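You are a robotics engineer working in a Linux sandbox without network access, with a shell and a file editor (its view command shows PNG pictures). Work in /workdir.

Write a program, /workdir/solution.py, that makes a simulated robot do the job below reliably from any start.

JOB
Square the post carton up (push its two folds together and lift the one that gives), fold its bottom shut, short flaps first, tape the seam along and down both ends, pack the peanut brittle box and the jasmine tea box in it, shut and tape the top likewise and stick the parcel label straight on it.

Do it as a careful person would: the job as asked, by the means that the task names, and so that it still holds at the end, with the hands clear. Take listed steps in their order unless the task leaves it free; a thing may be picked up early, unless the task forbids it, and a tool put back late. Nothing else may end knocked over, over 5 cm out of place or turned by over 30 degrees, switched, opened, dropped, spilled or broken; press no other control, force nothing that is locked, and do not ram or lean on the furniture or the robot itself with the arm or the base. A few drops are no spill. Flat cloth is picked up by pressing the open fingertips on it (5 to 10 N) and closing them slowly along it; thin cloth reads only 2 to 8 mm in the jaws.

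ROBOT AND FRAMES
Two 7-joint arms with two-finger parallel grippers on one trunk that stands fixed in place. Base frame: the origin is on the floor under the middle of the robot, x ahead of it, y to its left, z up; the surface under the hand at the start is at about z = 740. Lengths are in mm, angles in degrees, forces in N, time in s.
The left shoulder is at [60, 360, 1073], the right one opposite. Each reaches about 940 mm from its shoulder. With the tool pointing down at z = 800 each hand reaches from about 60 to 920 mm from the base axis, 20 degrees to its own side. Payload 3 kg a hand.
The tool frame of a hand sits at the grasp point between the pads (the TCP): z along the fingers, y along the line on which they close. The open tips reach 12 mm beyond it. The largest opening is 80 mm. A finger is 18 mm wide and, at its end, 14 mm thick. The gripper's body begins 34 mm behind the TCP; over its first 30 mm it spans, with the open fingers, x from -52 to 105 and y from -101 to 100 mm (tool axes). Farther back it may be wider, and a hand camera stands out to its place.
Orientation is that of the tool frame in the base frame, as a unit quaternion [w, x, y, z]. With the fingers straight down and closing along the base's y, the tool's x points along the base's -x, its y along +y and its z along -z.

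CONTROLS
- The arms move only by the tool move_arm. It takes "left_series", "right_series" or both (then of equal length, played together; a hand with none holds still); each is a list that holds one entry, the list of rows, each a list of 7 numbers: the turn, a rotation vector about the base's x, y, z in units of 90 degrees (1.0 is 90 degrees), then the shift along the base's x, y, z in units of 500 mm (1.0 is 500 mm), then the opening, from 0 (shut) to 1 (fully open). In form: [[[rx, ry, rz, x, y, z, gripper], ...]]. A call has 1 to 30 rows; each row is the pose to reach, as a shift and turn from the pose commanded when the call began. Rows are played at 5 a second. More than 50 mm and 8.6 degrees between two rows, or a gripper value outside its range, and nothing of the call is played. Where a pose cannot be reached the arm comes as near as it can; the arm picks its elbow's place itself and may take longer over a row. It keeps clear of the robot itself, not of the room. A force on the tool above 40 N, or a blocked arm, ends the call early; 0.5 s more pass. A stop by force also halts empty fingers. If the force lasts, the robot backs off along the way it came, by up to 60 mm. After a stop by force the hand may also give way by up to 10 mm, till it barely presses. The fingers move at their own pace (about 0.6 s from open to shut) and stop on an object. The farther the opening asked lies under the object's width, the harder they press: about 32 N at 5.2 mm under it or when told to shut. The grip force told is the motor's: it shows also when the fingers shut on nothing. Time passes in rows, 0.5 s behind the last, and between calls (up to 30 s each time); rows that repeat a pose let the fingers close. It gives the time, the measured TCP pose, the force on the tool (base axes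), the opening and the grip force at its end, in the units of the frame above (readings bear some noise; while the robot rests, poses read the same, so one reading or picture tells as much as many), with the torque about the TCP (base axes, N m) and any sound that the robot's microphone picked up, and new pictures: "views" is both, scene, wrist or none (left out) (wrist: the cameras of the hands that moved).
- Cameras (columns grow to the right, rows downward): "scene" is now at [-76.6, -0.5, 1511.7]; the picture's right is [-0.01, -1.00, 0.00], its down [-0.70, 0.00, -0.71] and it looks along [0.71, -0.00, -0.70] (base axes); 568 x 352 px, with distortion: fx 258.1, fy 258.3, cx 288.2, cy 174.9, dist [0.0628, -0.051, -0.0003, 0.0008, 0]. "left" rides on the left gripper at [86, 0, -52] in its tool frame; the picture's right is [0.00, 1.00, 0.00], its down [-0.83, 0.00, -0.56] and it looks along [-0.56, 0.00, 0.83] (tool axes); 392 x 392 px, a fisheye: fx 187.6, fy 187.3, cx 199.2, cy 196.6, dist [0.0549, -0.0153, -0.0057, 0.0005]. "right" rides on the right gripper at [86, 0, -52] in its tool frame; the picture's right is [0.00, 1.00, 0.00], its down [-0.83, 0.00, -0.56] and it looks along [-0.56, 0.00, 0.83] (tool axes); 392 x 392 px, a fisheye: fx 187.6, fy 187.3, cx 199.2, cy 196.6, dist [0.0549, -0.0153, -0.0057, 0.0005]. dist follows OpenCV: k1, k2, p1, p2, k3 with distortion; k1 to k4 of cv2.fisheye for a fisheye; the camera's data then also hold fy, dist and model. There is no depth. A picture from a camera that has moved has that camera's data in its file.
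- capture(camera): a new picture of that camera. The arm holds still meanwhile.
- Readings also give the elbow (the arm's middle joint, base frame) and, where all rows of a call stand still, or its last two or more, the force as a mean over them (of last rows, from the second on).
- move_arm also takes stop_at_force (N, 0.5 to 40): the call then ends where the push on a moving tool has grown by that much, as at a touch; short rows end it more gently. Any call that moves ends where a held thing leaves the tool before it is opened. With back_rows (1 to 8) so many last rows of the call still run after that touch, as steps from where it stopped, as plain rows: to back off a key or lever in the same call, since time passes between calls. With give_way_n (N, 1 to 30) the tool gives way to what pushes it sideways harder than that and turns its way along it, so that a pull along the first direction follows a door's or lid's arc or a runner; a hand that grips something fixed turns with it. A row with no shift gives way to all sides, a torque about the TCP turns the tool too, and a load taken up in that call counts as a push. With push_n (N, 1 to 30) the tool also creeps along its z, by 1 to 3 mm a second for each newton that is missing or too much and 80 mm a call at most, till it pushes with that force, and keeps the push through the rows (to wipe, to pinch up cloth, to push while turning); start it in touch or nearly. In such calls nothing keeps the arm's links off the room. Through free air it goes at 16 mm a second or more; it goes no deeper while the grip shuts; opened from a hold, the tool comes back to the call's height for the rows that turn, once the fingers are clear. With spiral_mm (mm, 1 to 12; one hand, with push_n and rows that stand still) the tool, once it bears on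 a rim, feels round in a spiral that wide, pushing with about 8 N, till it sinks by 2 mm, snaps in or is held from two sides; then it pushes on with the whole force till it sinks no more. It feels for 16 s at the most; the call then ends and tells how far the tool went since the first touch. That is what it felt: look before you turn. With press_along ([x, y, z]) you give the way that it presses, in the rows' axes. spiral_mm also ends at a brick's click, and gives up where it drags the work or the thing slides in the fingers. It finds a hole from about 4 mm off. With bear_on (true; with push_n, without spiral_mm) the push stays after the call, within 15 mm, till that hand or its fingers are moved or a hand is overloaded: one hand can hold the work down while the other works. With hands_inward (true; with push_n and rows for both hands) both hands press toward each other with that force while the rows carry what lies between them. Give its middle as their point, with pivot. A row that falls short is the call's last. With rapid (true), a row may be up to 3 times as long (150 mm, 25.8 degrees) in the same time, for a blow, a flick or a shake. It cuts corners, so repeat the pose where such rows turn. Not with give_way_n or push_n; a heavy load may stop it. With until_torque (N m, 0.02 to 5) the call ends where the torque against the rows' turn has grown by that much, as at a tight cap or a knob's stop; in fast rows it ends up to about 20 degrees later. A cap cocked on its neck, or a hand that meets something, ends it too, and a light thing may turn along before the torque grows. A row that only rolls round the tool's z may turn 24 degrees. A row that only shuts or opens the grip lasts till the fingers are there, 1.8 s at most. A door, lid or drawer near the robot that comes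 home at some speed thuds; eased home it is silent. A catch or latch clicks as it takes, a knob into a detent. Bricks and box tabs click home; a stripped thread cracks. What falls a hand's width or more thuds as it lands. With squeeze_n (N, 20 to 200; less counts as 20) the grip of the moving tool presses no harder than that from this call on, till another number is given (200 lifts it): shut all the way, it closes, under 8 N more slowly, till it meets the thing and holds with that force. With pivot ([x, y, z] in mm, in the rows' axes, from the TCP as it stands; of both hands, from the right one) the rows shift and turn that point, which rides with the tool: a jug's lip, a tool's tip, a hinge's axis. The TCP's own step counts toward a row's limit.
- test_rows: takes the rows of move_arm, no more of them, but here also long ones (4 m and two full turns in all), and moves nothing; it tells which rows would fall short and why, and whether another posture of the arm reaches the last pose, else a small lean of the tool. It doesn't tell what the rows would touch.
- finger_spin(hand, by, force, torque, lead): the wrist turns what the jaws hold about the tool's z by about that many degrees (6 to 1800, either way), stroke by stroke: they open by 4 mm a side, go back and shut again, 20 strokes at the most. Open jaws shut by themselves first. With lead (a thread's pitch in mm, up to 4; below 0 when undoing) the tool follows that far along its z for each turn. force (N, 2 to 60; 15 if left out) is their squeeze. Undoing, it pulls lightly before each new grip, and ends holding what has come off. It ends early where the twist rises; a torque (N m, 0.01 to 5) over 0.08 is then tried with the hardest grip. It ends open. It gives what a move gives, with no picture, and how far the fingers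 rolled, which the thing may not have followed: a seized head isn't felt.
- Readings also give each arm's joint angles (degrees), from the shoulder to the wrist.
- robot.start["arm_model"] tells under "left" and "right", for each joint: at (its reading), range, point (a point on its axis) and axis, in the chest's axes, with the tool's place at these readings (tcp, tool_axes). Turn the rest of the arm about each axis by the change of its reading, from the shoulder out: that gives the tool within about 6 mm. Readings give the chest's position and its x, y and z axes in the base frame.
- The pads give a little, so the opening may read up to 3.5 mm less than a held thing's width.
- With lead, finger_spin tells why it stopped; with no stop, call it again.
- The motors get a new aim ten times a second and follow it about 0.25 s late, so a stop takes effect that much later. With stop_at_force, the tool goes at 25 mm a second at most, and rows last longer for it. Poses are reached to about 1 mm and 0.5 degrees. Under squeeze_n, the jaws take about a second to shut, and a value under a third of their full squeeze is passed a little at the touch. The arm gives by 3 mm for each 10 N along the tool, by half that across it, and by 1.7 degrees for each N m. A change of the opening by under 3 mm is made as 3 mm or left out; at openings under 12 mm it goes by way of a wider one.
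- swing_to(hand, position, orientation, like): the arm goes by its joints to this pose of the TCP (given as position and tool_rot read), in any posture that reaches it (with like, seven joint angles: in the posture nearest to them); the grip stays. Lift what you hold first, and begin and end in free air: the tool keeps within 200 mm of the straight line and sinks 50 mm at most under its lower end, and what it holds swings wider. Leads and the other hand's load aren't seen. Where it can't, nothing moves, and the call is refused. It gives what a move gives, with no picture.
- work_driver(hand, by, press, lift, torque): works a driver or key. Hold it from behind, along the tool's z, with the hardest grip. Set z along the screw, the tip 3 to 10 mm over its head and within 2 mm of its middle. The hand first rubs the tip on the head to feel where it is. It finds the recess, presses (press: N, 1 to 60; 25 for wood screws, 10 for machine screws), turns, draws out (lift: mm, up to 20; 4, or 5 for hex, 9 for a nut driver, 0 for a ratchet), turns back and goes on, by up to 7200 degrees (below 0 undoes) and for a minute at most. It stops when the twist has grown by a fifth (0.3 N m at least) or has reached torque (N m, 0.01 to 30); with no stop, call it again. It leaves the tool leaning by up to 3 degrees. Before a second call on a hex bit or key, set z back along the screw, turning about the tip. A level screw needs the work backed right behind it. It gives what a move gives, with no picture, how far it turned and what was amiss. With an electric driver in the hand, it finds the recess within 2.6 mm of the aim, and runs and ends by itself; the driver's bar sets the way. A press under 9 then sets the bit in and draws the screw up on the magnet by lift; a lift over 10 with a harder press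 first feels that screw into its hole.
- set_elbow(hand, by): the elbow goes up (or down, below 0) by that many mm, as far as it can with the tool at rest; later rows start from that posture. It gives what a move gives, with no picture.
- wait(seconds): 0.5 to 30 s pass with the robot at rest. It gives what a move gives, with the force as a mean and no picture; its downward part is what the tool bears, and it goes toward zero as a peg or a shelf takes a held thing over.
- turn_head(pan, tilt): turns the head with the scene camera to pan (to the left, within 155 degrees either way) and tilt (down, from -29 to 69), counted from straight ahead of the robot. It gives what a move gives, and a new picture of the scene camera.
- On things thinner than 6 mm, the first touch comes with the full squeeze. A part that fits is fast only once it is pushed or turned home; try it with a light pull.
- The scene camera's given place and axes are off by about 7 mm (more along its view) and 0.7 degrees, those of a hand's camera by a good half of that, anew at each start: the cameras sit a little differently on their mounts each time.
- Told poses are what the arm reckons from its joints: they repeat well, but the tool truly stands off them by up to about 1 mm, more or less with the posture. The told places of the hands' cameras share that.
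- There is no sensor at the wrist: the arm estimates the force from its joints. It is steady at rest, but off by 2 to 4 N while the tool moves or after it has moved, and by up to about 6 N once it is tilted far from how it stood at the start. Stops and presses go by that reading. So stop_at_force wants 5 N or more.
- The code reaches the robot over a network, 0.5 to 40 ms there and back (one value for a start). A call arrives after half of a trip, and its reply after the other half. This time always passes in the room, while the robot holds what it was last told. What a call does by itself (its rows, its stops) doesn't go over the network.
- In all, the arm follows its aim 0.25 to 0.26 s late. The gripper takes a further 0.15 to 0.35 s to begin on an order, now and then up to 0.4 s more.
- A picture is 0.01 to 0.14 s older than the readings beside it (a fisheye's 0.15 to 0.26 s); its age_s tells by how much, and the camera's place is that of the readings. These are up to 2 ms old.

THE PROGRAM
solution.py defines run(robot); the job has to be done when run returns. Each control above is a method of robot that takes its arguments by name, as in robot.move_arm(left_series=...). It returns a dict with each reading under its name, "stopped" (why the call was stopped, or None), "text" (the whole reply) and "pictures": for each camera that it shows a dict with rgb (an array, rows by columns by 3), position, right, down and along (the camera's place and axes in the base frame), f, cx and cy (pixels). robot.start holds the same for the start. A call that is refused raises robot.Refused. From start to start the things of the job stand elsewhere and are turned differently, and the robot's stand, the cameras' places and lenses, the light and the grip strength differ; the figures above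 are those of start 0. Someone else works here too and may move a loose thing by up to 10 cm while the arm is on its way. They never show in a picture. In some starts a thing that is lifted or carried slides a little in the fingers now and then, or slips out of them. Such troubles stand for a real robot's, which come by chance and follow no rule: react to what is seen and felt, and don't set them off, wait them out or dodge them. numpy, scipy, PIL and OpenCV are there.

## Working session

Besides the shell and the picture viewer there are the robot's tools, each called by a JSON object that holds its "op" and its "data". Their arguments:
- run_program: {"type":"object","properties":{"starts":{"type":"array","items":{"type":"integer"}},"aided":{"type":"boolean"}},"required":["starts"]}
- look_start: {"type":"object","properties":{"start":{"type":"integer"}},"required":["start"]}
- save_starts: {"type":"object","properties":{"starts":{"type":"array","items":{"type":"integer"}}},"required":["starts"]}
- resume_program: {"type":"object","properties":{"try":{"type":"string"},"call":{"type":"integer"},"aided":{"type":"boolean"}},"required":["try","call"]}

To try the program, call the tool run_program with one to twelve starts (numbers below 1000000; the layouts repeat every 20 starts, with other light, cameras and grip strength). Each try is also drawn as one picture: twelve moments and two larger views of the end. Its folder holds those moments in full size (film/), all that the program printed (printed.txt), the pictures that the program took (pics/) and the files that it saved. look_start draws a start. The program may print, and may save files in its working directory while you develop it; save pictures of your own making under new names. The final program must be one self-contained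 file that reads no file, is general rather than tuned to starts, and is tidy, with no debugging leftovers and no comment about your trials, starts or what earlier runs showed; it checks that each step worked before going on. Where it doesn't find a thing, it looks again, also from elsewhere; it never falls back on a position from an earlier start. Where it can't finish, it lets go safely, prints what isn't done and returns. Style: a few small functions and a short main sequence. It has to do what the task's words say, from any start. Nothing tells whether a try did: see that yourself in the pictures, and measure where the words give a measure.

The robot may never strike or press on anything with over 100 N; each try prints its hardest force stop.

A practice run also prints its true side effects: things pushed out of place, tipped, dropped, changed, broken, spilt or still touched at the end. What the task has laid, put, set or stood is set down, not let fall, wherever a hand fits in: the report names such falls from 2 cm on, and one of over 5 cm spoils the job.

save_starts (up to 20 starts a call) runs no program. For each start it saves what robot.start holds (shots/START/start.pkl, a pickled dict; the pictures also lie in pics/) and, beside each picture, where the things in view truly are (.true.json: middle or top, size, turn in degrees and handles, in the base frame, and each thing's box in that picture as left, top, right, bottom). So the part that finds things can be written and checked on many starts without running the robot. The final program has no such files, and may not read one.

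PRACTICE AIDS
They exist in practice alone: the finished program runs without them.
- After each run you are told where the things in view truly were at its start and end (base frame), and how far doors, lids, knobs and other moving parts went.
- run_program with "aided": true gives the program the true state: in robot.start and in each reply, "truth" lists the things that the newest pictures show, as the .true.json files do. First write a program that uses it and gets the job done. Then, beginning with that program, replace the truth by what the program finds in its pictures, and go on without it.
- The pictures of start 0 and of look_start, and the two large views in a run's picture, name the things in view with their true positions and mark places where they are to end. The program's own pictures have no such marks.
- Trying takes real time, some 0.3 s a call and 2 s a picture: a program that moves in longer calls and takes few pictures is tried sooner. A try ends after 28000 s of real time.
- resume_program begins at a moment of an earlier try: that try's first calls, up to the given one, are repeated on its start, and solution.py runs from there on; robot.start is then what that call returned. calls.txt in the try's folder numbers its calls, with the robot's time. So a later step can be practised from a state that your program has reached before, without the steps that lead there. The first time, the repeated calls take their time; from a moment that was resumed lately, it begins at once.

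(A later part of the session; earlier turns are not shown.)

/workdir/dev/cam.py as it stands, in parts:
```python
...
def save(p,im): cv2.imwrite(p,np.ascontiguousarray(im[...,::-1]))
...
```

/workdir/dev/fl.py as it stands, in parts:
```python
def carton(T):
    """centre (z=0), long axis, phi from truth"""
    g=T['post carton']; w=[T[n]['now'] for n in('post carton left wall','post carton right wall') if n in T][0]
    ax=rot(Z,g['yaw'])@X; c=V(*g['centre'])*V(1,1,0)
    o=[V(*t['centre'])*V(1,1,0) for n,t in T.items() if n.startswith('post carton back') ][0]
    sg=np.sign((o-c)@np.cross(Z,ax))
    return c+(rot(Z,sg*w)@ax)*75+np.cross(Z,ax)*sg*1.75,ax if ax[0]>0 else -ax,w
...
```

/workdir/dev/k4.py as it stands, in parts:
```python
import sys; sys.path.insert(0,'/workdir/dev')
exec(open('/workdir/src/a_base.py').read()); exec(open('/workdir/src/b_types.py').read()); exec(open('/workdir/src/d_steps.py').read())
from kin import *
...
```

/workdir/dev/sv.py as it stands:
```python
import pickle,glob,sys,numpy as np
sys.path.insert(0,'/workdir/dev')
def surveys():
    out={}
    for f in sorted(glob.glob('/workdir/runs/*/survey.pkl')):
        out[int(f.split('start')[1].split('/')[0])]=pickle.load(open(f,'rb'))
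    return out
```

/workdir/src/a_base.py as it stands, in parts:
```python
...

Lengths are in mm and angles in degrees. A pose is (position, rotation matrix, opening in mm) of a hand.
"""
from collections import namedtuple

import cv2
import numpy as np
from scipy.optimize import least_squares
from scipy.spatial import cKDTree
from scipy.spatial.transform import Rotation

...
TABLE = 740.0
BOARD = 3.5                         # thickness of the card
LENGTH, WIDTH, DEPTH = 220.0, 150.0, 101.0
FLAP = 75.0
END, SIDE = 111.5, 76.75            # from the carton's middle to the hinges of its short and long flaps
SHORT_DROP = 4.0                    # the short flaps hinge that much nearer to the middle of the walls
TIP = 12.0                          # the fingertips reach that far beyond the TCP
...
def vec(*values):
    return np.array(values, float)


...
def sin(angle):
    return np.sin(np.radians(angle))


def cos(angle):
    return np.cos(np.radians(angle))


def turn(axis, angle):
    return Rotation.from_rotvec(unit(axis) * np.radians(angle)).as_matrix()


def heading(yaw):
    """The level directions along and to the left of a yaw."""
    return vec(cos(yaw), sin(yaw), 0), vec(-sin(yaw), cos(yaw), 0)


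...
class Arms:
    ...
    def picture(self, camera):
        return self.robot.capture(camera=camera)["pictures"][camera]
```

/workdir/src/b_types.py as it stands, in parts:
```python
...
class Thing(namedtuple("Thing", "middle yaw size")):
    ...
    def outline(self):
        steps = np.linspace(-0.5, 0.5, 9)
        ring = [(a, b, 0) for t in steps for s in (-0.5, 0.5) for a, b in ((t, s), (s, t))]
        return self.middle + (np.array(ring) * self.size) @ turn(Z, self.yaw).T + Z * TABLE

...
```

View /workdir/pics/m.png

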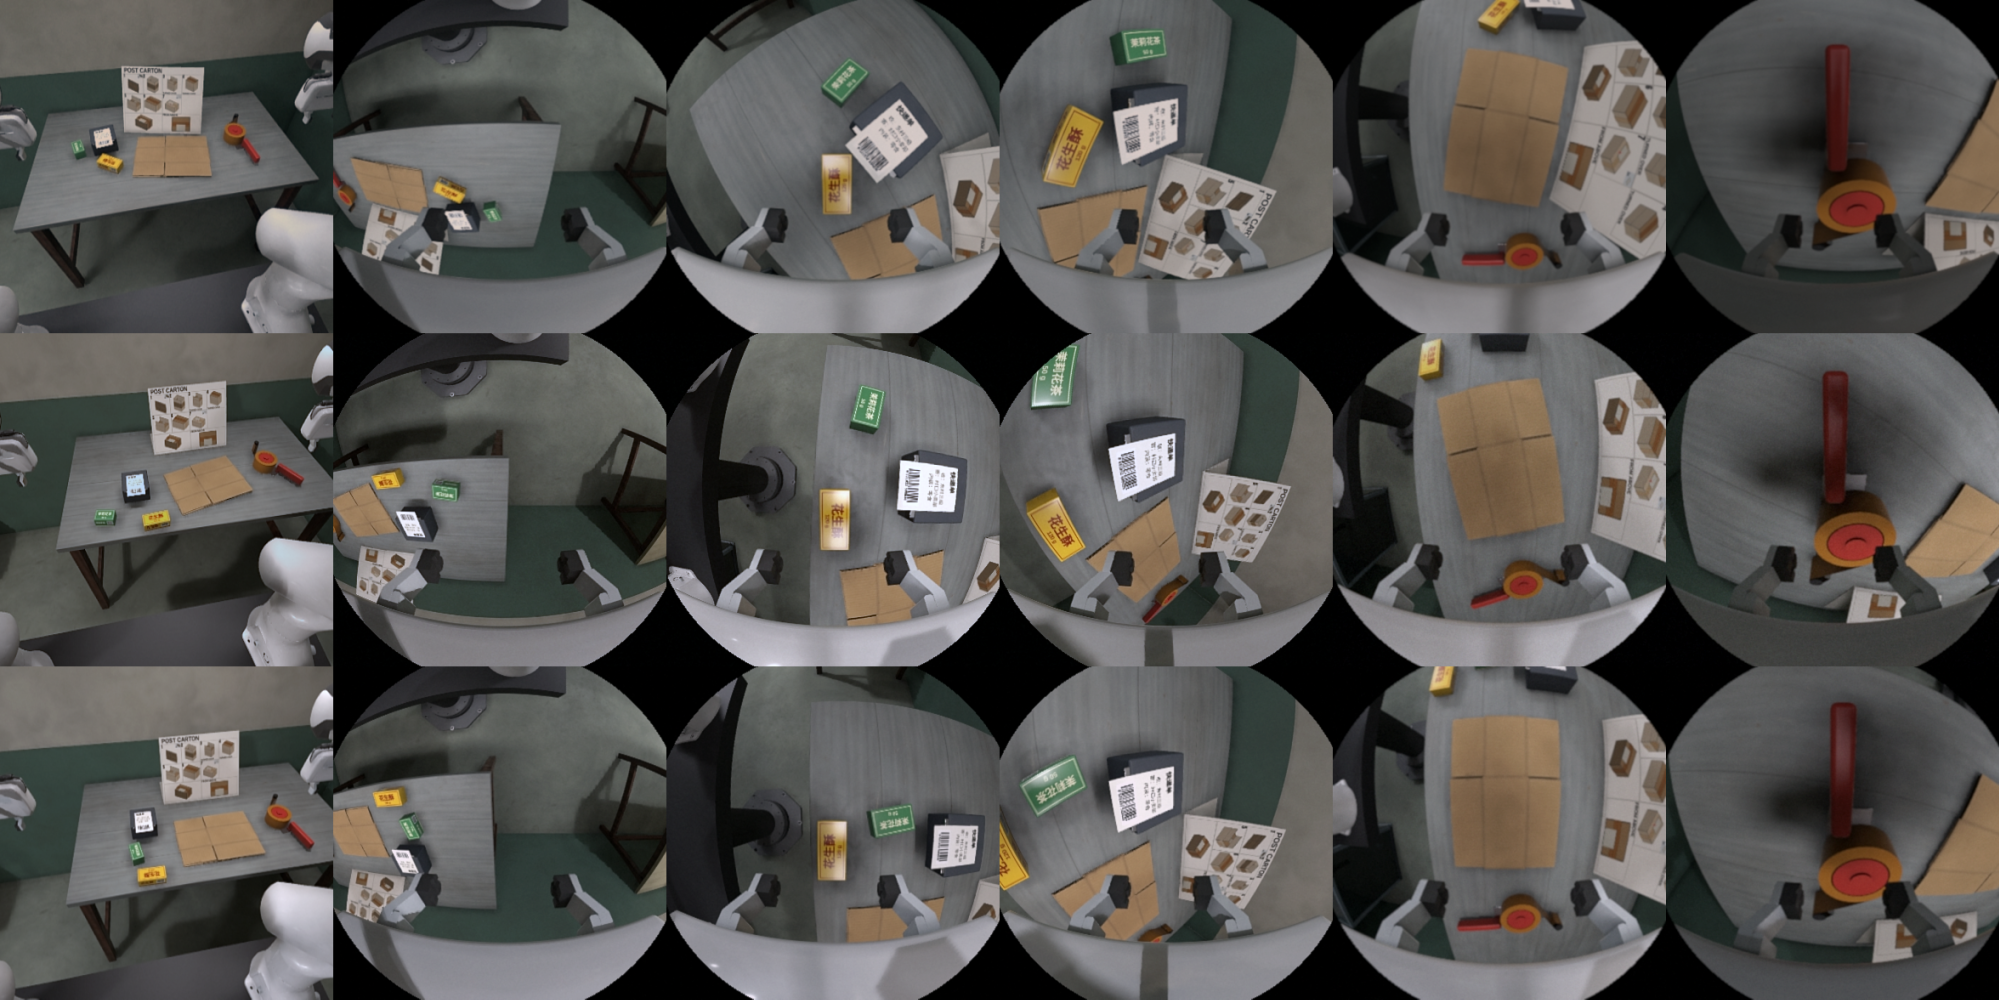

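```bash
cd /workdir; cat > src/c_vision.py <<'E'
# ---------------------------------------------------------------- shapes
# A shape is an array of blocks; a block is a corner and the three edges that leave it.

def block(middle, size, axes=np.eye(3)):
    edges = (axes * size).T
    return np.array([[middle - edges.sum(axis=0) / 2, *edges]])


def placed(shape, x, y, yaw):
    shape = shape @ turn(Z, yaw).T
    shape[:, 0] += x, y, TABLE
    return shape


def tube(skew, upper=(0, 0, 0, 0), lower=(0, 0, 0, 0)):
    """The carton about its middle, with its walls along z. Its flaps are folded in by these angles."""
    slant = heading(skew)[0]
    walls = ((X, Y, slant * WIDTH / 2), (X, -Y, -slant * WIDTH / 2), (slant, np.cross(Z, slant), -X * LENGTH / 2),
             (slant, np.cross(slant, Z), X * LENGTH / 2))
    blocks = []
    for k, (way, outward, middle) in enumerate(walls):
        span, height = (LENGTH, DEPTH) if k < 2 else (WIDTH, DEPTH - 2 * SHORT_DROP)
        blocks.append([middle - way * span / 2 - Z * height / 2, way * span, outward * BOARD, Z * height])
        for up, angle in (Z, upper[k]), (-Z, lower[k]):
            face, width = outward * cos(angle) + up * sin(angle), span - SLOT[k // 2]
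            corner = middle + (outward - face) * BOARD / 2 + up * height / 2 - way * width / 2
            blocks.append([corner, way * width, face * BOARD, (up * cos(angle) - outward * sin(angle)) * FLAP])
    return np.array(blocks)


def lying_shape(x, y, yaw, skew):
    """The carton on a long wall, whose middle is at x, y."""
    shape = tube(skew) @ np.array([-Y, Z, -X])
    shape[:, 0] += 0, -WIDTH / 2 * cos(skew), WIDTH / 2 * sin(skew) + BOARD
    return placed(shape, x, y, yaw)


def standing_shape(hinge, x, y, yaw, skew, *flaps):
    shape = tube(skew, flaps, [0 if hinge > TABLE + DEPTH + 20 else 90] * 4)
    shape[:, 0, 2] += hinge - TABLE - DEPTH / 2
    return placed(shape, x, y, yaw)


def on_end_shape(x, y, yaw, *flaps):
    """The carton on a short wall, its open end toward the robot."""
    shape = tube(90, flaps, [90] * 4) @ np.array([Z, Y, -X])
    shape[:, 0, 2] += LENGTH / 2 + BOARD
    return placed(shape, x, y, yaw)


def slab(size, top=None):
    """The shape of a block on the table, or with its top at that height."""
    return partial(placed, block(Z * ((top or size[2]) - size[2] / 2), size))


# ---------------------------------------------------------------- finding shapes in pictures

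CORNERS = np.array([(1, *corner) for corner in product((0, 1), repeat=3)], float)
EDGES = np.array([(1, *np.roll((t, *ends), k)) for k in range(3) for ends in product((0, 1), repeat=2) for t in np.linspace(0.03, 0.97, 16)])


def project(picture, points):
    x, y, z = np.moveaxis((points - picture["position"]) @ np.array([picture[k] for k in ("right", "down", "along")]).T, -1, 0)
    k = picture["dist"]
    if picture["model"] == "fisheye":
        radius = np.hypot(x, y) + 1e-9
        angle = np.arctan2(radius, z)
        scale = np.polyval([*k[::-1], 1], angle ** 2) * angle / radius
    else:
        scale = np.polyval([k[4], k[1], k[0], 1], np.minimum((x ** 2 + y ** 2) / z ** 2, 2)) / z
    return np.float32(x * scale * picture["f"] + picture["cx"]), np.float32(y * scale * picture["fy"] + picture["cy"])


def colours(rgb):
    """Masks of the colours that tell the things apart. The table's grey is 1."""
    r, g, b = np.moveaxis(rgb + 0.02, -1, 0)
    warmth = (r - b) / (r + b)
    return {"card": (warmth > 0.15) & (g > 0.5 * r) & (g < r), "tape": (warmth > 0.42) & (g > 0.5 * r) & (g < 0.72 * r),
            "yellow": (warmth > 0.5) & (g > 0.67 * r) & (r > 0.6), "green": (g > 1.25 * r) & (g > 1.15 * b) & (g > 0.3),
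            "red": (g < 0.45 * r) & (r > 0.3), "white": (b > 1.3) & (abs(warmth) < 0.2), "dark": (r < 0.6) & (b > 1.08 * r)}


class Plan:
    """A picture laid out on the level plane through a point, with the pixels of one colour marked."""

    def __init__(self, picture, middle, radius, pitch):
        self.picture, self.pitch = picture, pitch
        self.origin = middle - vec(radius, radius, 0)
        steps = np.arange(0, 2 * radius, pitch)
        self.points = self.origin + np.stack(np.meshgrid(steps, steps, [0]), -1)[:, :, 0]
        self.rgb = cv2.remap(np.float32(picture["rgb"]), *project(picture, self.points), cv2.INTER_LINEAR)

    def pixels(self, points):
        eye = self.picture["position"]
        rays = points - eye
        return (eye + rays * (self.origin[2] - eye[2]) / rays[..., 2:] - self.origin)[..., :2] / self.pitch

    def cover(self, shape):
        """The pixels that a shape covers."""
        image = np.zeros(self.rgb.shape[:2], np.uint8)
        for corners in self.pixels(CORNERS @ shape):
            cv2.fillConvexPoly(image, cv2.convexHull(np.int32(corners * 16)), 1, shift=4)
        return image

    def sample(self, image, points):
        return map_coordinates(image, self.pixels(points).T[::-1], order=1, mode="nearest")

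    def depth(self, mask):
        """How far each pixel lies inside a mask, in mm."""
        inside, outside = (cv2.distanceTransform(np.uint8(m), cv2.DIST_L2, 5) for m in (mask > 0, mask == 0))
        return cv2.GaussianBlur(np.minimum(inside, 500) - np.minimum(outside, 500), (0, 0), 1) * self.pitch

    def rim(self, shape):
        """Which points of a shape's edges make its outline."""
        long_enough = np.repeat(np.linalg.norm(shape[:, 1:], axis=2) > 10, len(EDGES) // 3)
        return long_enough & (self.sample(self.depth(self.cover(shape)), (EDGES @ shape).reshape(-1, 3)) < 1.6 * self.pitch)


def search(plan, mask, shape, guess, yaws):
    """The place (x, y, yaw, ...) where a shape matches the mask best, and how well."""
    best, mask = (-1, guess), cv2.copyMakeBorder(np.float32(mask), *[40] * 4, cv2.BORDER_CONSTANT)
    for yaw in yaws:
        cover = cv2.copyMakeBorder(plan.cover(shape(*guess[:2], yaw, *guess[3:])), *[40] * 4, cv2.BORDER_CONSTANT)
        x, y, w, h = np.add(cv2.boundingRect(cover), (-4, -4, 8, 8))
        _, score, _, (u, v) = cv2.minMaxLoc(cv2.matchTemplate(mask, np.float32(cover[y:y + h, x:x + w]), cv2.TM_CCOEFF_NORMED))
        if score > best[0]:
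            best = score, vec(guess[0] + (u - x) * plan.pitch, guess[1] + (v - y) * plan.pitch, yaw, *guess[3:])
    return best


def fit(sights, shape, guess, spread):
    """Fits a shape's outline to the masks of some plans. Returns its values and the share of the outline that agrees."""
    depths = [plan.depth(mask) for plan, mask in sights]
    values = np.array(guess, float)

    def misses(values):
        return np.concatenate([plan.sample(depth, (EDGES @ shape(plan, values)).reshape(-1, 3)[rim])
                               for (plan, _), depth, rim in zip(sights, depths, rims)])

    for reach in np.array([8, 4, 2, 1.5]) * sights[0][0].pitch:
        rims = [plan.rim(shape(plan, values)) for plan, _ in sights]
        values = least_squares(lambda v: np.r_[np.tanh(misses(v) / reach) * reach, 3 * (v - guess) / spread],
                               values, ftol=1e-3, max_nfev=12).x
    return values, np.mean(abs(misses(values)) < 2 * reach)
E
python3 - <<'E'
s=open('/workdir/src/a_base.py').read()
s=s.replace("from collections import namedtuple\n","from collections import namedtuple\nfrom functools import partial\nfrom itertools import product\n").replace("from scipy.optimize import least_squares\nfrom scipy.spatial import cKDTree\n","from scipy.ndimage import map_coordinates\nfrom scipy.optimize import least_squares\n")
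s=s.replace("FLAP = 75.0\n","FLAP = 75.0\nSLOT = 2.0, 8.0                     # the long and the short flaps are that much narrower than their walls\n")
open('/workdir/src/a_base.py','w').write(s)
E
cat > dev/v.py <<'E'
import sys,time; sys.path.insert(0,'/workdir/dev')
for f in('a_base','b_types','c_vision'): exec(open('/workdir/src/%s.py'%f).read())
from sv import surveys
from cam import load,save
np.set_printoptions(precision=1,suppress=True,linewidth=200)
def white(p):
    pl=Plan(p,vec(650,-150,TABLE),250,5); c=pl.rgb[pl.rgb[...,1]>20]; return np.median(c/c[:,1:2],0)*np.median(c[:,1])
def bal(p,w): return dict(p,rgb=p['rgb']/w)
def show(pl,mask=None,shape=None):
    im=np.clip(pl.rgb*120,0,255).astype(np.uint8)
    if mask is not None: cv2.drawContours(im,cv2.findContours(np.uint8(mask),cv2.RETR_LIST,cv2.CHAIN_APPROX_NONE)[0],-1,(0,255,255),1)
    if shape is not None:
        for u,v in pl.pixels((EDGES@shape).reshape(-1,3)[pl.rim(shape)]): cv2.circle(im,(int(round(u)),int(round(v))),1,(255,0,0),-1)
    return im
E
cat > dev/c2.py <<'E'
from v import *
S=surveys(); ims=[]
def ccorr(c):
    def shape(plan,v):
        p=plan.picture; A=np.array([p[k] for k in('right','down','along')]); R=A.T@Rotation.from_rotvec(np.radians(v[7:])).as_matrix()@A
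        s=lying_shape(*v[:4]); s[:,0]-=p['position']+v[4:7]@A; s=s@R; s[:,0]+=p['position']; return s
    return shape
for s,(o,T) in S.items():
    D=dict(o); g=T['post carton']; tr=vec(*g['centre'][:2],g['yaw']+90); t0=time.time()
    p=D['scene']; ws=np.median(Plan(p,vec(700,-150,TABLE),400,5).rgb.reshape(-1,3),0); p=bal(p,white(p) if 0 else ws)
    w=Plan(D['parked right'],vec(700,-500,TABLE),200,5).rgb.reshape(-1,3); w=np.median(w,0)
    pl=Plan(p,vec(650,-150,TABLE),650,4); m=colours(pl.rgb)['card']
    sc,v=search(pl,m,lying_shape,vec(600,-150,0,2),range(-45,46,5)); v,q=fit([(pl,m)],lambda _,v:lying_shape(*v),v,vec(30,30,10,.1))
    sights=[]
    for t,c in o:
        if t=='cal right': pl=Plan(bal(c,w),vec(v[0],v[1]-75,TABLE+4),270,1.25); sights.append((pl,colours(pl.rgb)['card']))
    u,q2=fit(sights,ccorr(0),np.r_[v,np.zeros(6)],vec(30,30,10,.1,4,4,4,.4,.4,.4))
    print(s,'scene %.2f %.2f'%(sc,q),v[:3]-tr,'cal %.2f'%q2,u[:3]-tr,u[4:7],(u[7:]*10).round()/1,'%.1fs'%(time.time()-t0))
    if s in(0,9,14): ims.append(show(*sights[0],ccorr(0)(sights[0][0],u)))
save('/workdir/pics/m.png',np.hstack(ims))
E
python3 dev/c2.py
```

```text
1 scene 0.84 0.85 [13.9  4.2  2.1] cal 0.01 [15.6  5.8  3. ] [0.4 0.3 0.2] [-0.  0.  0.] 0.5s
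0 scene 0.42 0.44 [ 23.2 -99.4   3.9] cal 0.08 [ 25.2 -93.5   3.5] [-0.6 -0.8  1.2] [-0. -1.  0.] 0.4s
10 scene 0.88 0.91 [ 0.9 -1.5  3.2] cal 0.99 [1.3 1.7 0.6] [-0.1  0.3 -3.9] [2. 1. 1.] 0.6s
13 scene 0.80 0.58 [13.9  1.6  0.3] cal 0.03 [143.1   8.3  -1.2] [0.3 0.2 1.5] [ 0. -0. -0.] 0.5s
14 scene 0.79 0.64 [-33.6  -0.4   3.3] cal 0.72 [-1.5 -0.   0.5] [ -0.8   0.4 -16.5] [-6. -5. -3.] 0.8s
15 scene 0.84 0.66 [-12.7  -7.    3.7] cal 0.08 [-10.9 -10.8   4.6] [-0.7  1.3  0.4] [-5. -1. -1.] 0.5s
17 scene 0.81 0.76 [26.4 -1.7  0.3] cal 0.39 [-0.9  1.2  0.7] [ -0.2   0.8 -16.2] [-6.  3.  1.] 0.7s
3 scene 0.87 0.80 [10.1  2.9  1. ] cal 1.00 [-0.2 -0.8 -0.1] [ -0.    0.2 -16. ] [-3.  1.  0.] 0.7s
6 scene 0.89 1.00 [ 18.8 -11.1  -0.1] cal 0.82 [ 1.5  0.4 -0.8] [ -0.1   0.4 -17.8] [-6.  2.  2.] 0.7s
9 scene 0.77 0.77 [13.9 15.2  2.4] cal 0.96 [ 0.5 -0.7 -0.8] [ -0.1   0.7 -10.3] [-8.  3. -1.] 0.7s
```

View /workdir/pics/m.png

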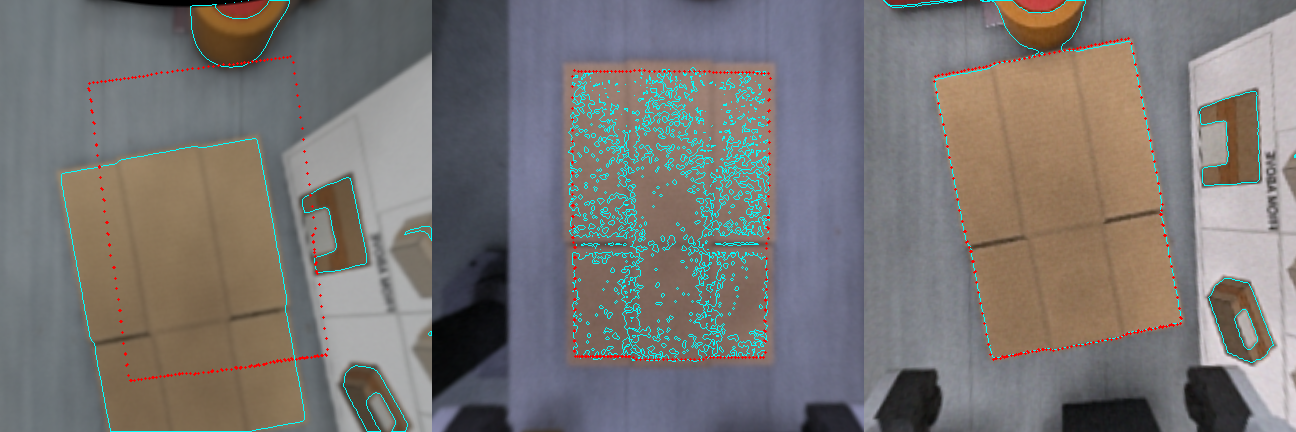

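```bash
cd /workdir; cat >> src/c_vision.py <<'E'


def table_grey(picture):
    """The commonest hue on the table is that of its grey top."""
    u, v = project(picture, np.stack(np.meshgrid(np.arange(520, 760, 4), np.arange(-750, 350, 4), [TABLE]), -1)[:, :, 0])
    rgb = cv2.remap(cv2.blur(np.float32(picture["rgb"]), (3, 3)), u, v, cv2.INTER_LINEAR).reshape(-1, 3)
    rgb = rgb[rgb.min(axis=1) > 40]
    hues = np.log(rgb[:, ::2] / rgb[:, 1:2])
    likes = [np.linalg.norm(hues - hue, axis=1) < 0.05 for hue in hues[::50]]
    return np.median(rgb[max(likes, key=np.sum)], axis=0)
E
python3 - <<'E'
s=open('/workdir/dev/c2.py').read()
s=s.replace("ws=np.median(Plan(p,vec(700,-150,TABLE),400,5).rgb.reshape(-1,3),0); p=bal(p,white(p) if 0 else ws)","p=bal(p,table_grey(p))")
s=s.replace("w=Plan(D['parked right'],vec(700,-500,TABLE),200,5).rgb.reshape(-1,3); w=np.median(w,0)","w=table_grey(D['parked right'])")
s=s.replace("    sights=[]\n","    sights=[]; v0=v; pl=Plan(bal(D['cal right'],w),vec(v[0],v[1]-75,TABLE+4),330,2.5); v=search(pl,colours(pl.rgb)['card'],lying_shape,v,v[2]+np.arange(-8,9,2))[1]\n").replace("v[:3]-tr,'cal","v0[:3]-tr,'cal")
open('/workdir/dev/c2.py','w').write(s)
E
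python3 dev/c2.py
```

```text
1 scene 0.96 1.00 [17.1  8.9 -0. ] cal 0.99 [-0.4  0.2  0.4] [ 0.1 -0.1 -6.1] [ 3.  5. -0.] 0.9s
0 scene 0.90 0.99 [-9.3  9.4  0.9] cal 1.00 [-0.6  1.2  0.7] [-0.4  0.  -5.5] [-1. -3.  0.] 0.7s
10 scene 0.95 1.00 [ 0.7  3.5 -0.1] cal 0.98 [0.8 2.  0.8] [ 0.3 -0.2 -0.1] [ 3.  1. -1.] 0.8s
13 scene 0.89 0.99 [2.4 9.6 0.6] cal 0.99 [ 2.1  0.  -0.3] [ 0.1 -0.1  0.4] [0. 4. 3.] 0.7s
14 scene 0.86 1.00 [-28.5   3.9  -0.9] cal 0.97 [ 1.   0.7 -0.1] [-0.5  0.1  6.8] [ -2. -10.  -1.] 0.9s
15 scene 0.94 1.00 [-11.1   2.3  -0.2] cal 0.97 [ 0.4 -0.2  0.2] [ 0.4  0.2 -6.9] [1. 8. 1.] 0.8s
17 scene 0.90 0.93 [26.1  6.7 -0.8] cal 0.91 [-0.8  1.9  0.3] [-0.2 -0.5  1.2] [-3. -0.  1.] 0.7s
3 scene 0.95 1.00 [ 8.8  9.2 -0.9] cal 0.99 [-0.1 -1.3  0. ] [-0.   0.2 -7.4] [-1.  1. -1.] 0.8s
6 scene 0.96 1.00 [18.7 -7.6 -1.8] cal 1.00 [ 0.8  1.7 -0.1] [ 0.1 -0.   0.5] [-6.  1.  1.] 0.8s
9 scene 0.93 0.85 [11.7 27.   0.6] cal 0.88 [ 0.6 -1.  -0.8] [ 0.2  1.2 -7.2] [-7.  2. -1.] 0.9s
```

View /workdir/pics/m.png

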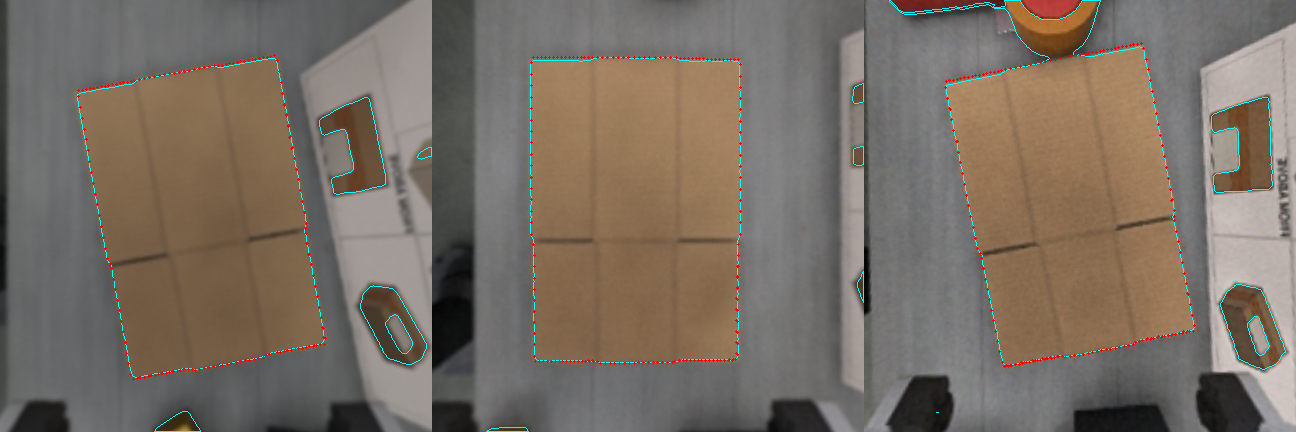

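```bash
cd /workdir; sed -i 's/values, ftol=1e-3, max_nfev=12).x/values, x_scale=spread, ftol=1e-4, max_nfev=25).x/' src/c_vision.py; cat > dev/c3.py <<'E'
from v import *
import v as V
S=surveys()
def ccorr(plan,v):
    p=plan.picture; A=np.array([p[k] for k in('right','down','along')]); R=A.T@Rotation.from_rotvec(np.radians(v[7:10])).as_matrix()@A
    V.SLOT=v[10:12]; V.FLAP=v[12]
    s=lying_shape(*v[:4]); s[:,0]-=p['position']+v[4:7]@A; s=s@R; s[:,0]+=p['position']; return s
for s,(o,T) in S.items():
    D=dict(o); g=T['post carton']; tr=vec(*g['centre'][:2],g['yaw']+90); w=table_grey(D['parked right']); sights=[]; v=np.r_[tr,2]
    for t,c in o:
        if t=='cal right': pl=Plan(bal(c,w),vec(v[0],v[1]-75,TABLE+4),270,1.25); sights.append((pl,colours(pl.rgb)['card']))
    u,q2=fit(sights,ccorr,np.r_[v,np.zeros(6),6,6,75],vec(30,30,10,.1,4,4,4,.4,.4,.4,10,10,10))
    print(s,'cal %.2f'%q2,u[:3]-tr,u[4:7],(u[7:10]*10).round()/1,u[10:])
E
python3 dev/c3.py
```

```text
1 cal 1.00 [-0.4  0.2  0.4] [ 0.2 -0.1 -6.1] [3. 5. 0.] [ 6.8  6.8 75.8]
0 cal 1.00 [-0.8  1.2  0.6] [-0.2  0.2 -5.1] [-1. -3. -1.] [ 7.   7.1 75.5]
10 cal 0.99 [1.3 1.4 0.7] [ 0.4 -0.2  0.1] [ 3.  1. -0.] [ 7.7  4.6 75.7]
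13 cal 1.00 [ 1.6  0.1 -0.1] [ 0.4 -0.1  0.2] [ 1.  5. -0.] [ 7.1  6.7 75.7]
14 cal 1.00 [ 0.4  0.8 -0.1] [-0.2 -0.1  6.7] [-3. -9. -3.] [ 7.   5.9 75.9]
15 cal 1.00 [0.3 0.2 0.2] [ 0.9 -0.3 -7.3] [0. 8. 1.] [ 7.4  7.5 75.4]
17 cal 1.00 [-2.1  1.2  0.2] [0.1 0.  2.8] [-2. -0. -1.] [ 6.7  6.7 76.3]
3 cal 1.00 [ 0.1 -1.3 -0.1] [-0.  -0.1 -7.1] [-1.  1.  0.] [ 7.3  7.1 75.5]
6 cal 1.00 [ 1.1  0.7 -0.2] [0.1 0.7 2.5] [-4.  1.  1.] [ 7.1  6.4 75.7]
9 cal 0.98 [ 0.8 -1.4 -1.1] [ 0.   0.2 -6.7] [-8.  3.  1.] [ 9.8  6.5 75.1]
```

```bash
cd /workdir; sed -i 's/order=1, mode="nearest")/output=float, order=1, mode="nearest")/' src/c_vision.py; python3 dev/c3.py
```

```text
1 cal 1.00 [-0.2  0.1  0.3] [ 3.4 -2.  -6.5] [1. 1. 0.] [ 6.9  6.8 75.7]
0 cal 1.00 [-0.8  1.2  0.6] [-0.8  1.  -5. ] [-0. -2. -0.] [ 6.8  7.  75.6]
10 cal 0.99 [1.4 1.4 0.7] [2.6 0.3 0.1] [ 4. -2. -0.] [ 7.6  4.6 75.7]
13 cal 1.00 [ 1.8  0.1 -0.2] [1.6 0.  0.4] [1. 3. 1.] [ 7.2  6.9 75.7]
14 cal 1.00 [ 0.6  0.7 -0.1] [-4.2  2.8  7.5] [ 1. -4. -1.] [ 7.6  5.2 75.9]
15 cal 1.00 [0.5 0.2 0.1] [ 4.3 -0.1 -7.4] [0. 3. 1.] [ 7.3  7.4 75.5]
17 cal 1.00 [-2.   1.2  0.2] [-0.6  2.   3.4] [0. 0. 0.] [ 6.7  6.7 76.3]
3 cal 1.00 [ 0.1 -1.3 -0.1] [ 0.9  1.4 -6.8] [ 1. -1. -0.] [ 7.2  7.1 75.5]
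6 cal 1.00 [ 1.2  0.7 -0.2] [0.6 3.6 3.2] [-1.  1.  0.] [ 7.1  6.5 75.6]
9 cal 0.97 [ 1.  -1.4 -1. ] [ 0.1  4.6 -6. ] [-2.  2.  1.] [ 9.3  6.1 75.3]
```

```bash
cd /workdir; python3 - <<'E'
s=open('src/a_base.py').read()
s=s.replace("SLOT = 2.0, 8.0                     # the long and the short flaps are that much narrower than their walls\n","")
open('src/a_base.py','w').write(s)
s=open('src/c_vision.py').read()
s=s.replace("span - SLOT[k // 2]","span - 2 * BOARD").replace("warmth > 0.15","warmth > 0.16")
s=s.replace('''def colours(rgb):''','''def remounted(picture, error):
    """The picture with its camera shifted along and turned about its own axes."""
    axes = Rotation.from_rotvec(-np.radians(error[3:])).as_matrix() @ picture["axes"]
    return dict(picture, position=picture["position"] + error[:3] @ picture["axes"], axes=axes)


def colours(rgb):''').replace('''@ np.array([picture[k] for k in ("right", "down", "along")]).T''','''@ picture["axes"].T''')
s+='''

def calibrate(sights, flat, spread):
    """Finds how a camera sits on its mount from its pictures of the flat carton. Returns that, the carton and the agreement."""
    def as_seen(plan, values):
        told, true = plan.picture, remounted(plan.picture, values[4:])
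        shape = lying_shape(*values[:4])
        shape[:, 0] -= true["position"]
        shape = shape @ true["axes"].T @ told["axes"]
        shape[:, 0] += told["position"]
        return shape

    values, share = fit(sights, as_seen, np.r_[flat, np.zeros(6)], spread)
    return values[4:], values[:4], share
'''
open('src/c_vision.py','w').write(s)
s=open('dev/v.py').read()
s=s.replace("def bal(p,w): return dict(p,rgb=p['rgb']/w)","def ax(p): return dict(p,axes=np.array([p[k] for k in('right','down','along')]))\ndef bal(p,w): return dict(ax(p),rgb=p['rgb']/w)")
s+='''
def sight(p,mid,rad,pitch,col): pl=Plan(p,mid,rad,pitch); return pl,colours(pl.rgb)[col]
def cams(o,T):
    D=dict(o); g=T['post carton']; v=vec(*g['centre'][:2],g['yaw']+90,2); mid=vec(v[0],v[1]-75,TABLE+4)
    W={c:table_grey(ax(D[t])) for c,t in(('scene','scene'),('left','parked left'),('right','parked right'))}; E={}
    E['right'],v,q=calibrate([sight(bal(c,W['right']),mid,270,1.25,'card') for t,c in o if t=='cal right'],v,vec(30,30,10,.1,3,3,5,.3,.3,.3))
    E['scene'],_,q2=calibrate([sight(bal(D['scene'],W['scene']),mid,300,3,'card')],v,vec(.1,.1,.1,.1,5,5,9,.6,.6,.6))
    E['left'],_,q3=calibrate([sight(bal(D['parked left'],W['left']),mid,300,2.5,'card')],v,vec(.1,.1,.1,.1,3,3,5,.3,.3,.3))
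    return (lambda p,c: remounted(bal(p,W[c]),E[c])),E,(q,q2,q3)
'''
open('dev/v.py','w').write(s)
E
cat > dev/c4.py <<'E'
from v import *
S=surveys(); ims=[]
for s,(o,T) in S.items():
    D=dict(o); C,E,q=cams(o,T); g=T['red tape gun']; c=vec(*g['centre'])
    def handle(_,v): return placed(block(vec(v[0],v[1],v[2]),v[3:6]),*c[:2],g['yaw']+v[6])
    mid=c+turn(Z,g['yaw'])@vec(-90,-17,0)
    sights=[sight(C(p,'right'),mid,110,1,'red') for t,p in o if t in('gun high','gun low','cal right','parked right')]
    v,q2=fit(sights[-2:]+sights[:1],handle,vec(-90,-17,29,126,22,30,0),vec(20,20,20,20,20,20,1))
    print(s,np.array(q)*100,v,'%.2f'%q2)
    if s in(0,9,14): ims+=[show(*x,handle(0,v)) for x in sights[-2:]+sights[:1]]
save('/workdir/pics/m.png',np.vstack([np.hstack(ims[k:k+3]) for k in(0,3,6)]))
E
python3 dev/c4.py
```

```text
1 [100.  100.   57.3] [-85.9 -16.   29.9 125.5  19.   26.9  -0. ] 0.90
0 [100.  100.   89.1] [-86.6 -16.1  43.  127.5  17.8   4.4   0.3] 0.88
10 [ 98.8 100.   87.8] [-85.  -15.7  31.8 122.5  18.5  29.9   0.4] 0.92
13 [100.  100.   77.6] [-90.5 -16.9  30.9 122.1  20.1  19.3  -0.1] 0.92
14 [100.  100.   79.6] [-85.6 -17.   31.8 125.5  19.4  11.8  -0.3] 0.95
15 [100. 100. 100.] [-86.4 -18.1  35.6 129.   17.9  15.1   0. ] 0.94
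17 [ 99.4 100.   61.9] [-85.6 -15.8  32.6 128.7  19.3  14.5   0.2] 0.92
3 [100. 100. 100.] [-88.6 -17.8  35.4 123.6  18.2  34.1   0.1] 0.91
6 [100.  100.   99.5] [-85.9 -17.4  29.9 122.3  19.2  18.7  -0.5] 0.96
9 [96.5 95.2 94. ] [-86.6 -18.2  39.4 121.7  20.1  14.4  -0.8] 0.87
```

View /workdir/pics/m.png

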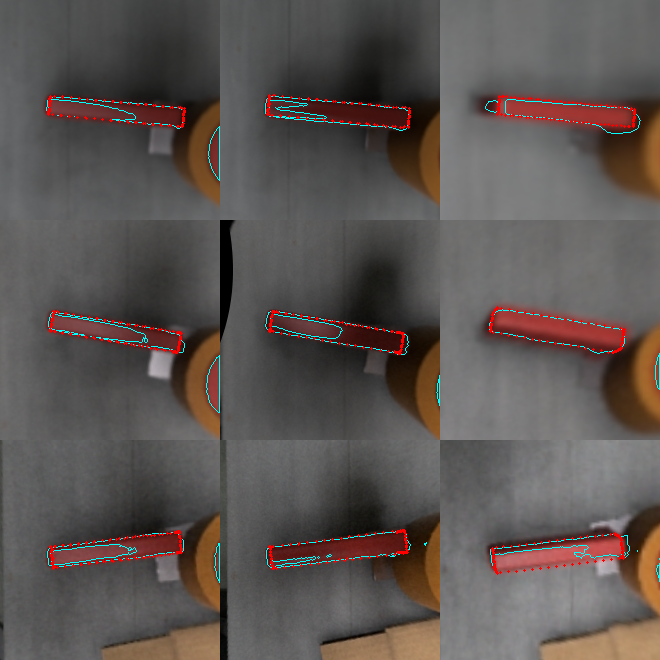

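```bash
cd /workdir; sed -i 's/"red": (g < 0.45 \* r) & (r > 0.3)/"red": (g < 0.7 * r) \& (g - b < 0.13 * r) \& (r > 0.2)/' src/c_vision.py; sed -i "s/sights\[-2:\]+sights\[:1\],handle/sights[-2:]+sights[:2],handle/; s/for x in sights\[-2:\]+sights\[:1\]\]/for x in sights[-2:]+sights[:2]]/; s/ims\[k:k+3\]) for k in(0,3,6)/ims[k:k+4]) for k in(0,4,8)/" dev/c4.py; python3 dev/c4.py
```

```text
1 [100.  100.   57.3] [-88.2 -16.2  29.9 129.4  21.5  30.6  -0.2] 0.96
0 [100.  100.   89.1] [-83.  -16.2  25.1 121.   23.2  41.6  -0. ] 0.60
10 [ 98.8 100.   87.8] [-82.  -16.   22.3 121.7  22.8  43.3   0.1] 0.67
13 [100.  100.   77.6] [-84.9 -17.1  22.1 135.4  23.6  19.7  -0. ] 0.80
14 [100.  100.   79.6] [-84.9 -17.   29.4 129.1  22.1  26.7  -0.3] 0.66
15 [100. 100. 100.] [-87.4 -18.3  29.8 127.8  21.   32.8  -0.1] 0.91
17 [ 99.4 100.   61.9] [-85.  -16.4  27.7 126.5  22.7  31.4  -0.1] 0.76
3 [100. 100. 100.] [-86.6 -18.5  27.4 129.9  21.9  29.6  -0.2] 0.77
6 [100.  100.   99.5] [-84.4 -16.6  29.3 129.   21.9  29.6  -0.2] 0.71
9 [96.5 95.2 94. ] [-88.7 -18.6  26.9 123.1  22.8  29.2  -1. ] 0.73
```

View /workdir/pics/m.png

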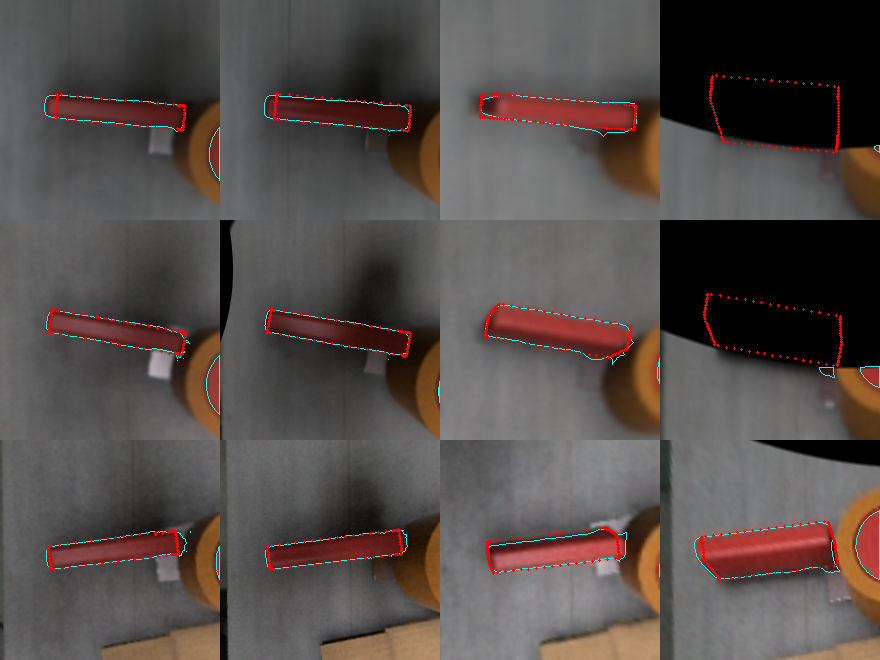

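```bash
cd /workdir; python3 - <<'E'
s=open('src/c_vision.py').read()
s=s.replace('"red": (g < 0.7 * r) & (g - b < 0.13 * r) & (r > 0.2)','"gun": (g < 0.68 * r) & ((g - b < 0.13 * r) | (warmth > 0.42)) & (r > 0.15)')
open('src/c_vision.py','w').write(s)
E
cat > dev/c4.py <<'E'
from v import *
S=surveys(); ims=[]
for s,(o,T) in S.items():
    D=dict(o); C,E,q=cams(o,T); g=T['red tape gun']; c=vec(*g['centre'])
    def gun(_,v): return placed(np.vstack([block(vec(v[0],v[1],29),(v[2],22,30))]+[block(vec(v[3],v[4],v[5]),(v[6]*cos(15),v[6]*sin(15),v[7]),turn(Z,a)) for a in range(0,180,30)]),*c[:2],g['yaw']+v[8])
    mid=c+turn(Z,g['yaw'])@vec(-30,-10,0)
    sights=[sight(C(p,'right'),mid,160,1.2,'gun') for t,p in o if t in('gun high','gun low','parked right')]
    v,q2=fit(sights[::-1],gun,vec(-86,-17,128,36,8,32,109,50,0),vec(20,20,20,20,20,20,20,20,1))
    print(s,v,'%.2f'%q2)
    if s in(0,9,14): ims+=[show(*x,gun(0,v)) for x in sights]
save('/workdir/pics/m.png',np.vstack([np.hstack(ims[k:k+3]) for k in(0,3,6)]))
E
python3 dev/c4.py
```

```text
1 [-85.7 -16.3 127.9  32.1   9.6  35.5 102.5  49.1  -0.3] 0.66
0 [-85.  -16.5 127.6  36.8   9.1  33.4  99.4  47.   -0.2] 0.60
10 [-87.8 -16.6 119.4  42.6  11.4  26.9 100.4  51.4  -0.1] 0.67
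13 [-88.5 -17.2 127.9  33.6   9.5  34.9 103.   48.   -0.2] 0.72
14 [-83.4 -16.6 131.1  34.5   9.6  52.7 105.1   8.   -0.1] 0.71
15 [-91.1 -19.1 117.4  34.    7.6  56.7 104.3   0.8  -0.3] 0.84
17 [-84.7 -15.6 128.1  39.    8.4  30.9  97.6  49.2   0.2] 0.72
3 [-91.7 -19.1 118.6  36.2   7.3  31.1 101.2  51.1  -0.4] 0.75
6 [-84.7 -16.9 128.2  34.9  12.1  34.7  97.5  47.3  -0.4] 0.72
9 [-88.8 -19.1 122.3  38.4   9.2  46.4 108.5  10.3  -1.2] 0.79
```

View /workdir/pics/m.png

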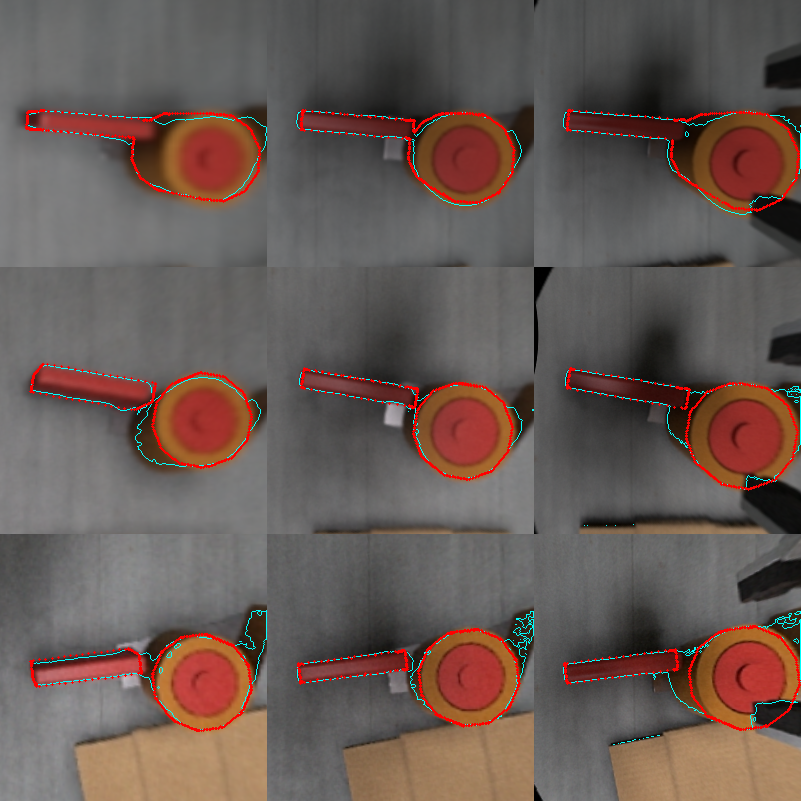

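```bash
cd /workdir; cat > dev/c5.py <<'E'
from v import *
S=surveys(); R={}
for s,(o,T) in S.items():
    D=dict(o); C,E,q=cams(o,T); g=T['red tape gun']; c=vec(*g['centre']); G=lambda *a: c*vec(1,1,0)+Z*TABLE+turn(Z,g['yaw'])@vec(*a)
    def at(n,*a): t=T[n]; return vec(*t['centre'])+turn(Z,t['yaw'])@vec(*a)
    for n,tags,P in(('roll top','gun high,parked right,scene',G(36,53,57)),('roll side','parked right,scene',G(-12,30,35)),('hub','gun high,scene',G(36,30,57)),('handle','gun high,scene',G(-120,-17,44)),
        ('card','cal right,scene',at('post carton',40,0,8)),('peanut','parked left,scene,peanut brittle box',at('peanut brittle box',42,0,18)),('tea','parked left,scene,jasmine tea box',at('jasmine tea box',28,12,20)),
        ('label','label,scene',at('parcel label',-28,48,0)),('feeder','label,scene',at('label feeder',48,30,37)),('board','scene',at('leaflet',10,-62,-110))):
        for t in tags.split(','):
            if t not in D: continue
            p=C(D[t],'scene' if t=='scene' else 'right' if 'right' in t or 'gun' in t else 'left'); u,v=project(p,P)
            if 0<u<p['rgb'].shape[1] and 0<v<p['rgb'].shape[0]:
                r,gg,b=cv2.getRectSubPix(np.float32(p['rgb']),(1,1),(float(u),float(v)))[0,0]+.02; R.setdefault((n,t),[]).append((r,gg/r,b/r,(r-b)/(r+b)))
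for k,v in R.items(): v=np.array(v); print('%-10s %-20s'%k,' | '.join('%s %.2f %.2f %.2f'%(n,*np.percentile(x,(0,50,100))) for n,x in zip(('r','g/r','b/r','w'),v.T)))
E
python3 dev/c5.py
```

```text
roll top   gun high             r 1.11 1.32 1.53 | g/r 0.63 0.64 0.66 | b/r 0.25 0.30 0.31 | w 0.52 0.54 0.60
roll top   parked right         r 1.28 1.38 1.56 | g/r 0.59 0.63 0.67 | b/r 0.26 0.28 0.30 | w 0.54 0.56 0.59
roll top   scene                r 1.29 1.39 1.62 | g/r 0.52 0.59 0.63 | b/r 0.27 0.29 0.31 | w 0.53 0.56 0.58
roll side  parked right         r 0.52 0.66 1.00 | g/r 0.63 0.65 0.77 | b/r 0.29 0.35 0.63 | w 0.23 0.48 0.55
roll side  scene                r 0.54 0.67 0.95 | g/r 0.62 0.65 0.68 | b/r 0.28 0.33 0.37 | w 0.46 0.50 0.56
hub        gun high             r 1.07 1.35 1.56 | g/r 0.34 0.36 0.40 | b/r 0.32 0.34 0.37 | w 0.46 0.49 0.52
hub        scene                r 1.24 1.34 1.62 | g/r 0.28 0.31 0.33 | b/r 0.25 0.27 0.30 | w 0.54 0.57 0.60
handle     gun high             r 0.89 1.07 1.19 | g/r 0.52 0.55 0.60 | b/r 0.52 0.55 0.60 | w 0.25 0.29 0.32
handle     scene                r 1.27 1.36 1.47 | g/r 0.34 0.37 0.43 | b/r 0.30 0.34 0.41 | w 0.42 0.49 0.54
card       cal right            r 1.01 1.09 1.29 | g/r 0.78 0.79 0.81 | b/r 0.57 0.60 0.61 | w 0.24 0.25 0.27
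card       scene                r 1.28 1.32 1.41 | g/r 0.78 0.80 0.82 | b/r 0.59 0.60 0.62 | w 0.24 0.25 0.26
peanut     parked left          r 1.76 1.94 2.25 | g/r 0.80 0.81 0.84 | b/r 0.26 0.29 0.41 | w 0.42 0.55 0.58
peanut     scene                r 1.69 1.95 2.39 | g/r 0.79 0.81 0.97 | b/r 0.27 0.29 0.38 | w 0.45 0.55 0.58
peanut     peanut brittle box   r 1.29 1.62 1.91 | g/r 0.79 0.81 0.91 | b/r 0.26 0.37 0.81 | w 0.11 0.46 0.58
tea        parked left          r 0.72 0.94 1.19 | g/r 1.22 1.35 1.58 | b/r 0.96 1.02 1.09 | w -0.04 -0.01 0.02
tea        scene                r 0.60 0.83 1.14 | g/r 1.22 1.42 1.62 | b/r 0.96 1.04 1.08 | w -0.04 -0.02 0.02
tea        jasmine tea box      r 0.32 0.97 1.47 | g/r 1.07 1.20 1.79 | b/r 0.92 1.03 1.16 | w -0.07 -0.01 0.04
label      label                r 1.03 1.96 2.18 | g/r 0.94 0.97 1.01 | b/r 0.92 0.98 1.05 | w -0.02 0.01 0.04
label      scene                r 1.04 1.30 1.67 | g/r 0.93 0.97 1.00 | b/r 0.90 0.98 1.04 | w -0.02 0.01 0.06
feeder     label                r 0.52 0.60 1.04 | g/r 1.00 1.04 1.06 | b/r 1.02 1.15 1.19 | w -0.09 -0.07 -0.01
feeder     scene                r 0.56 0.61 0.68 | g/r 1.01 1.03 1.06 | b/r 1.10 1.12 1.16 | w -0.07 -0.06 -0.05
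board      scene                r 1.44 1.51 1.75 | g/r 0.94 0.95 0.96 | b/r 0.92 0.93 0.94 | w 0.03 0.04 0.04
```

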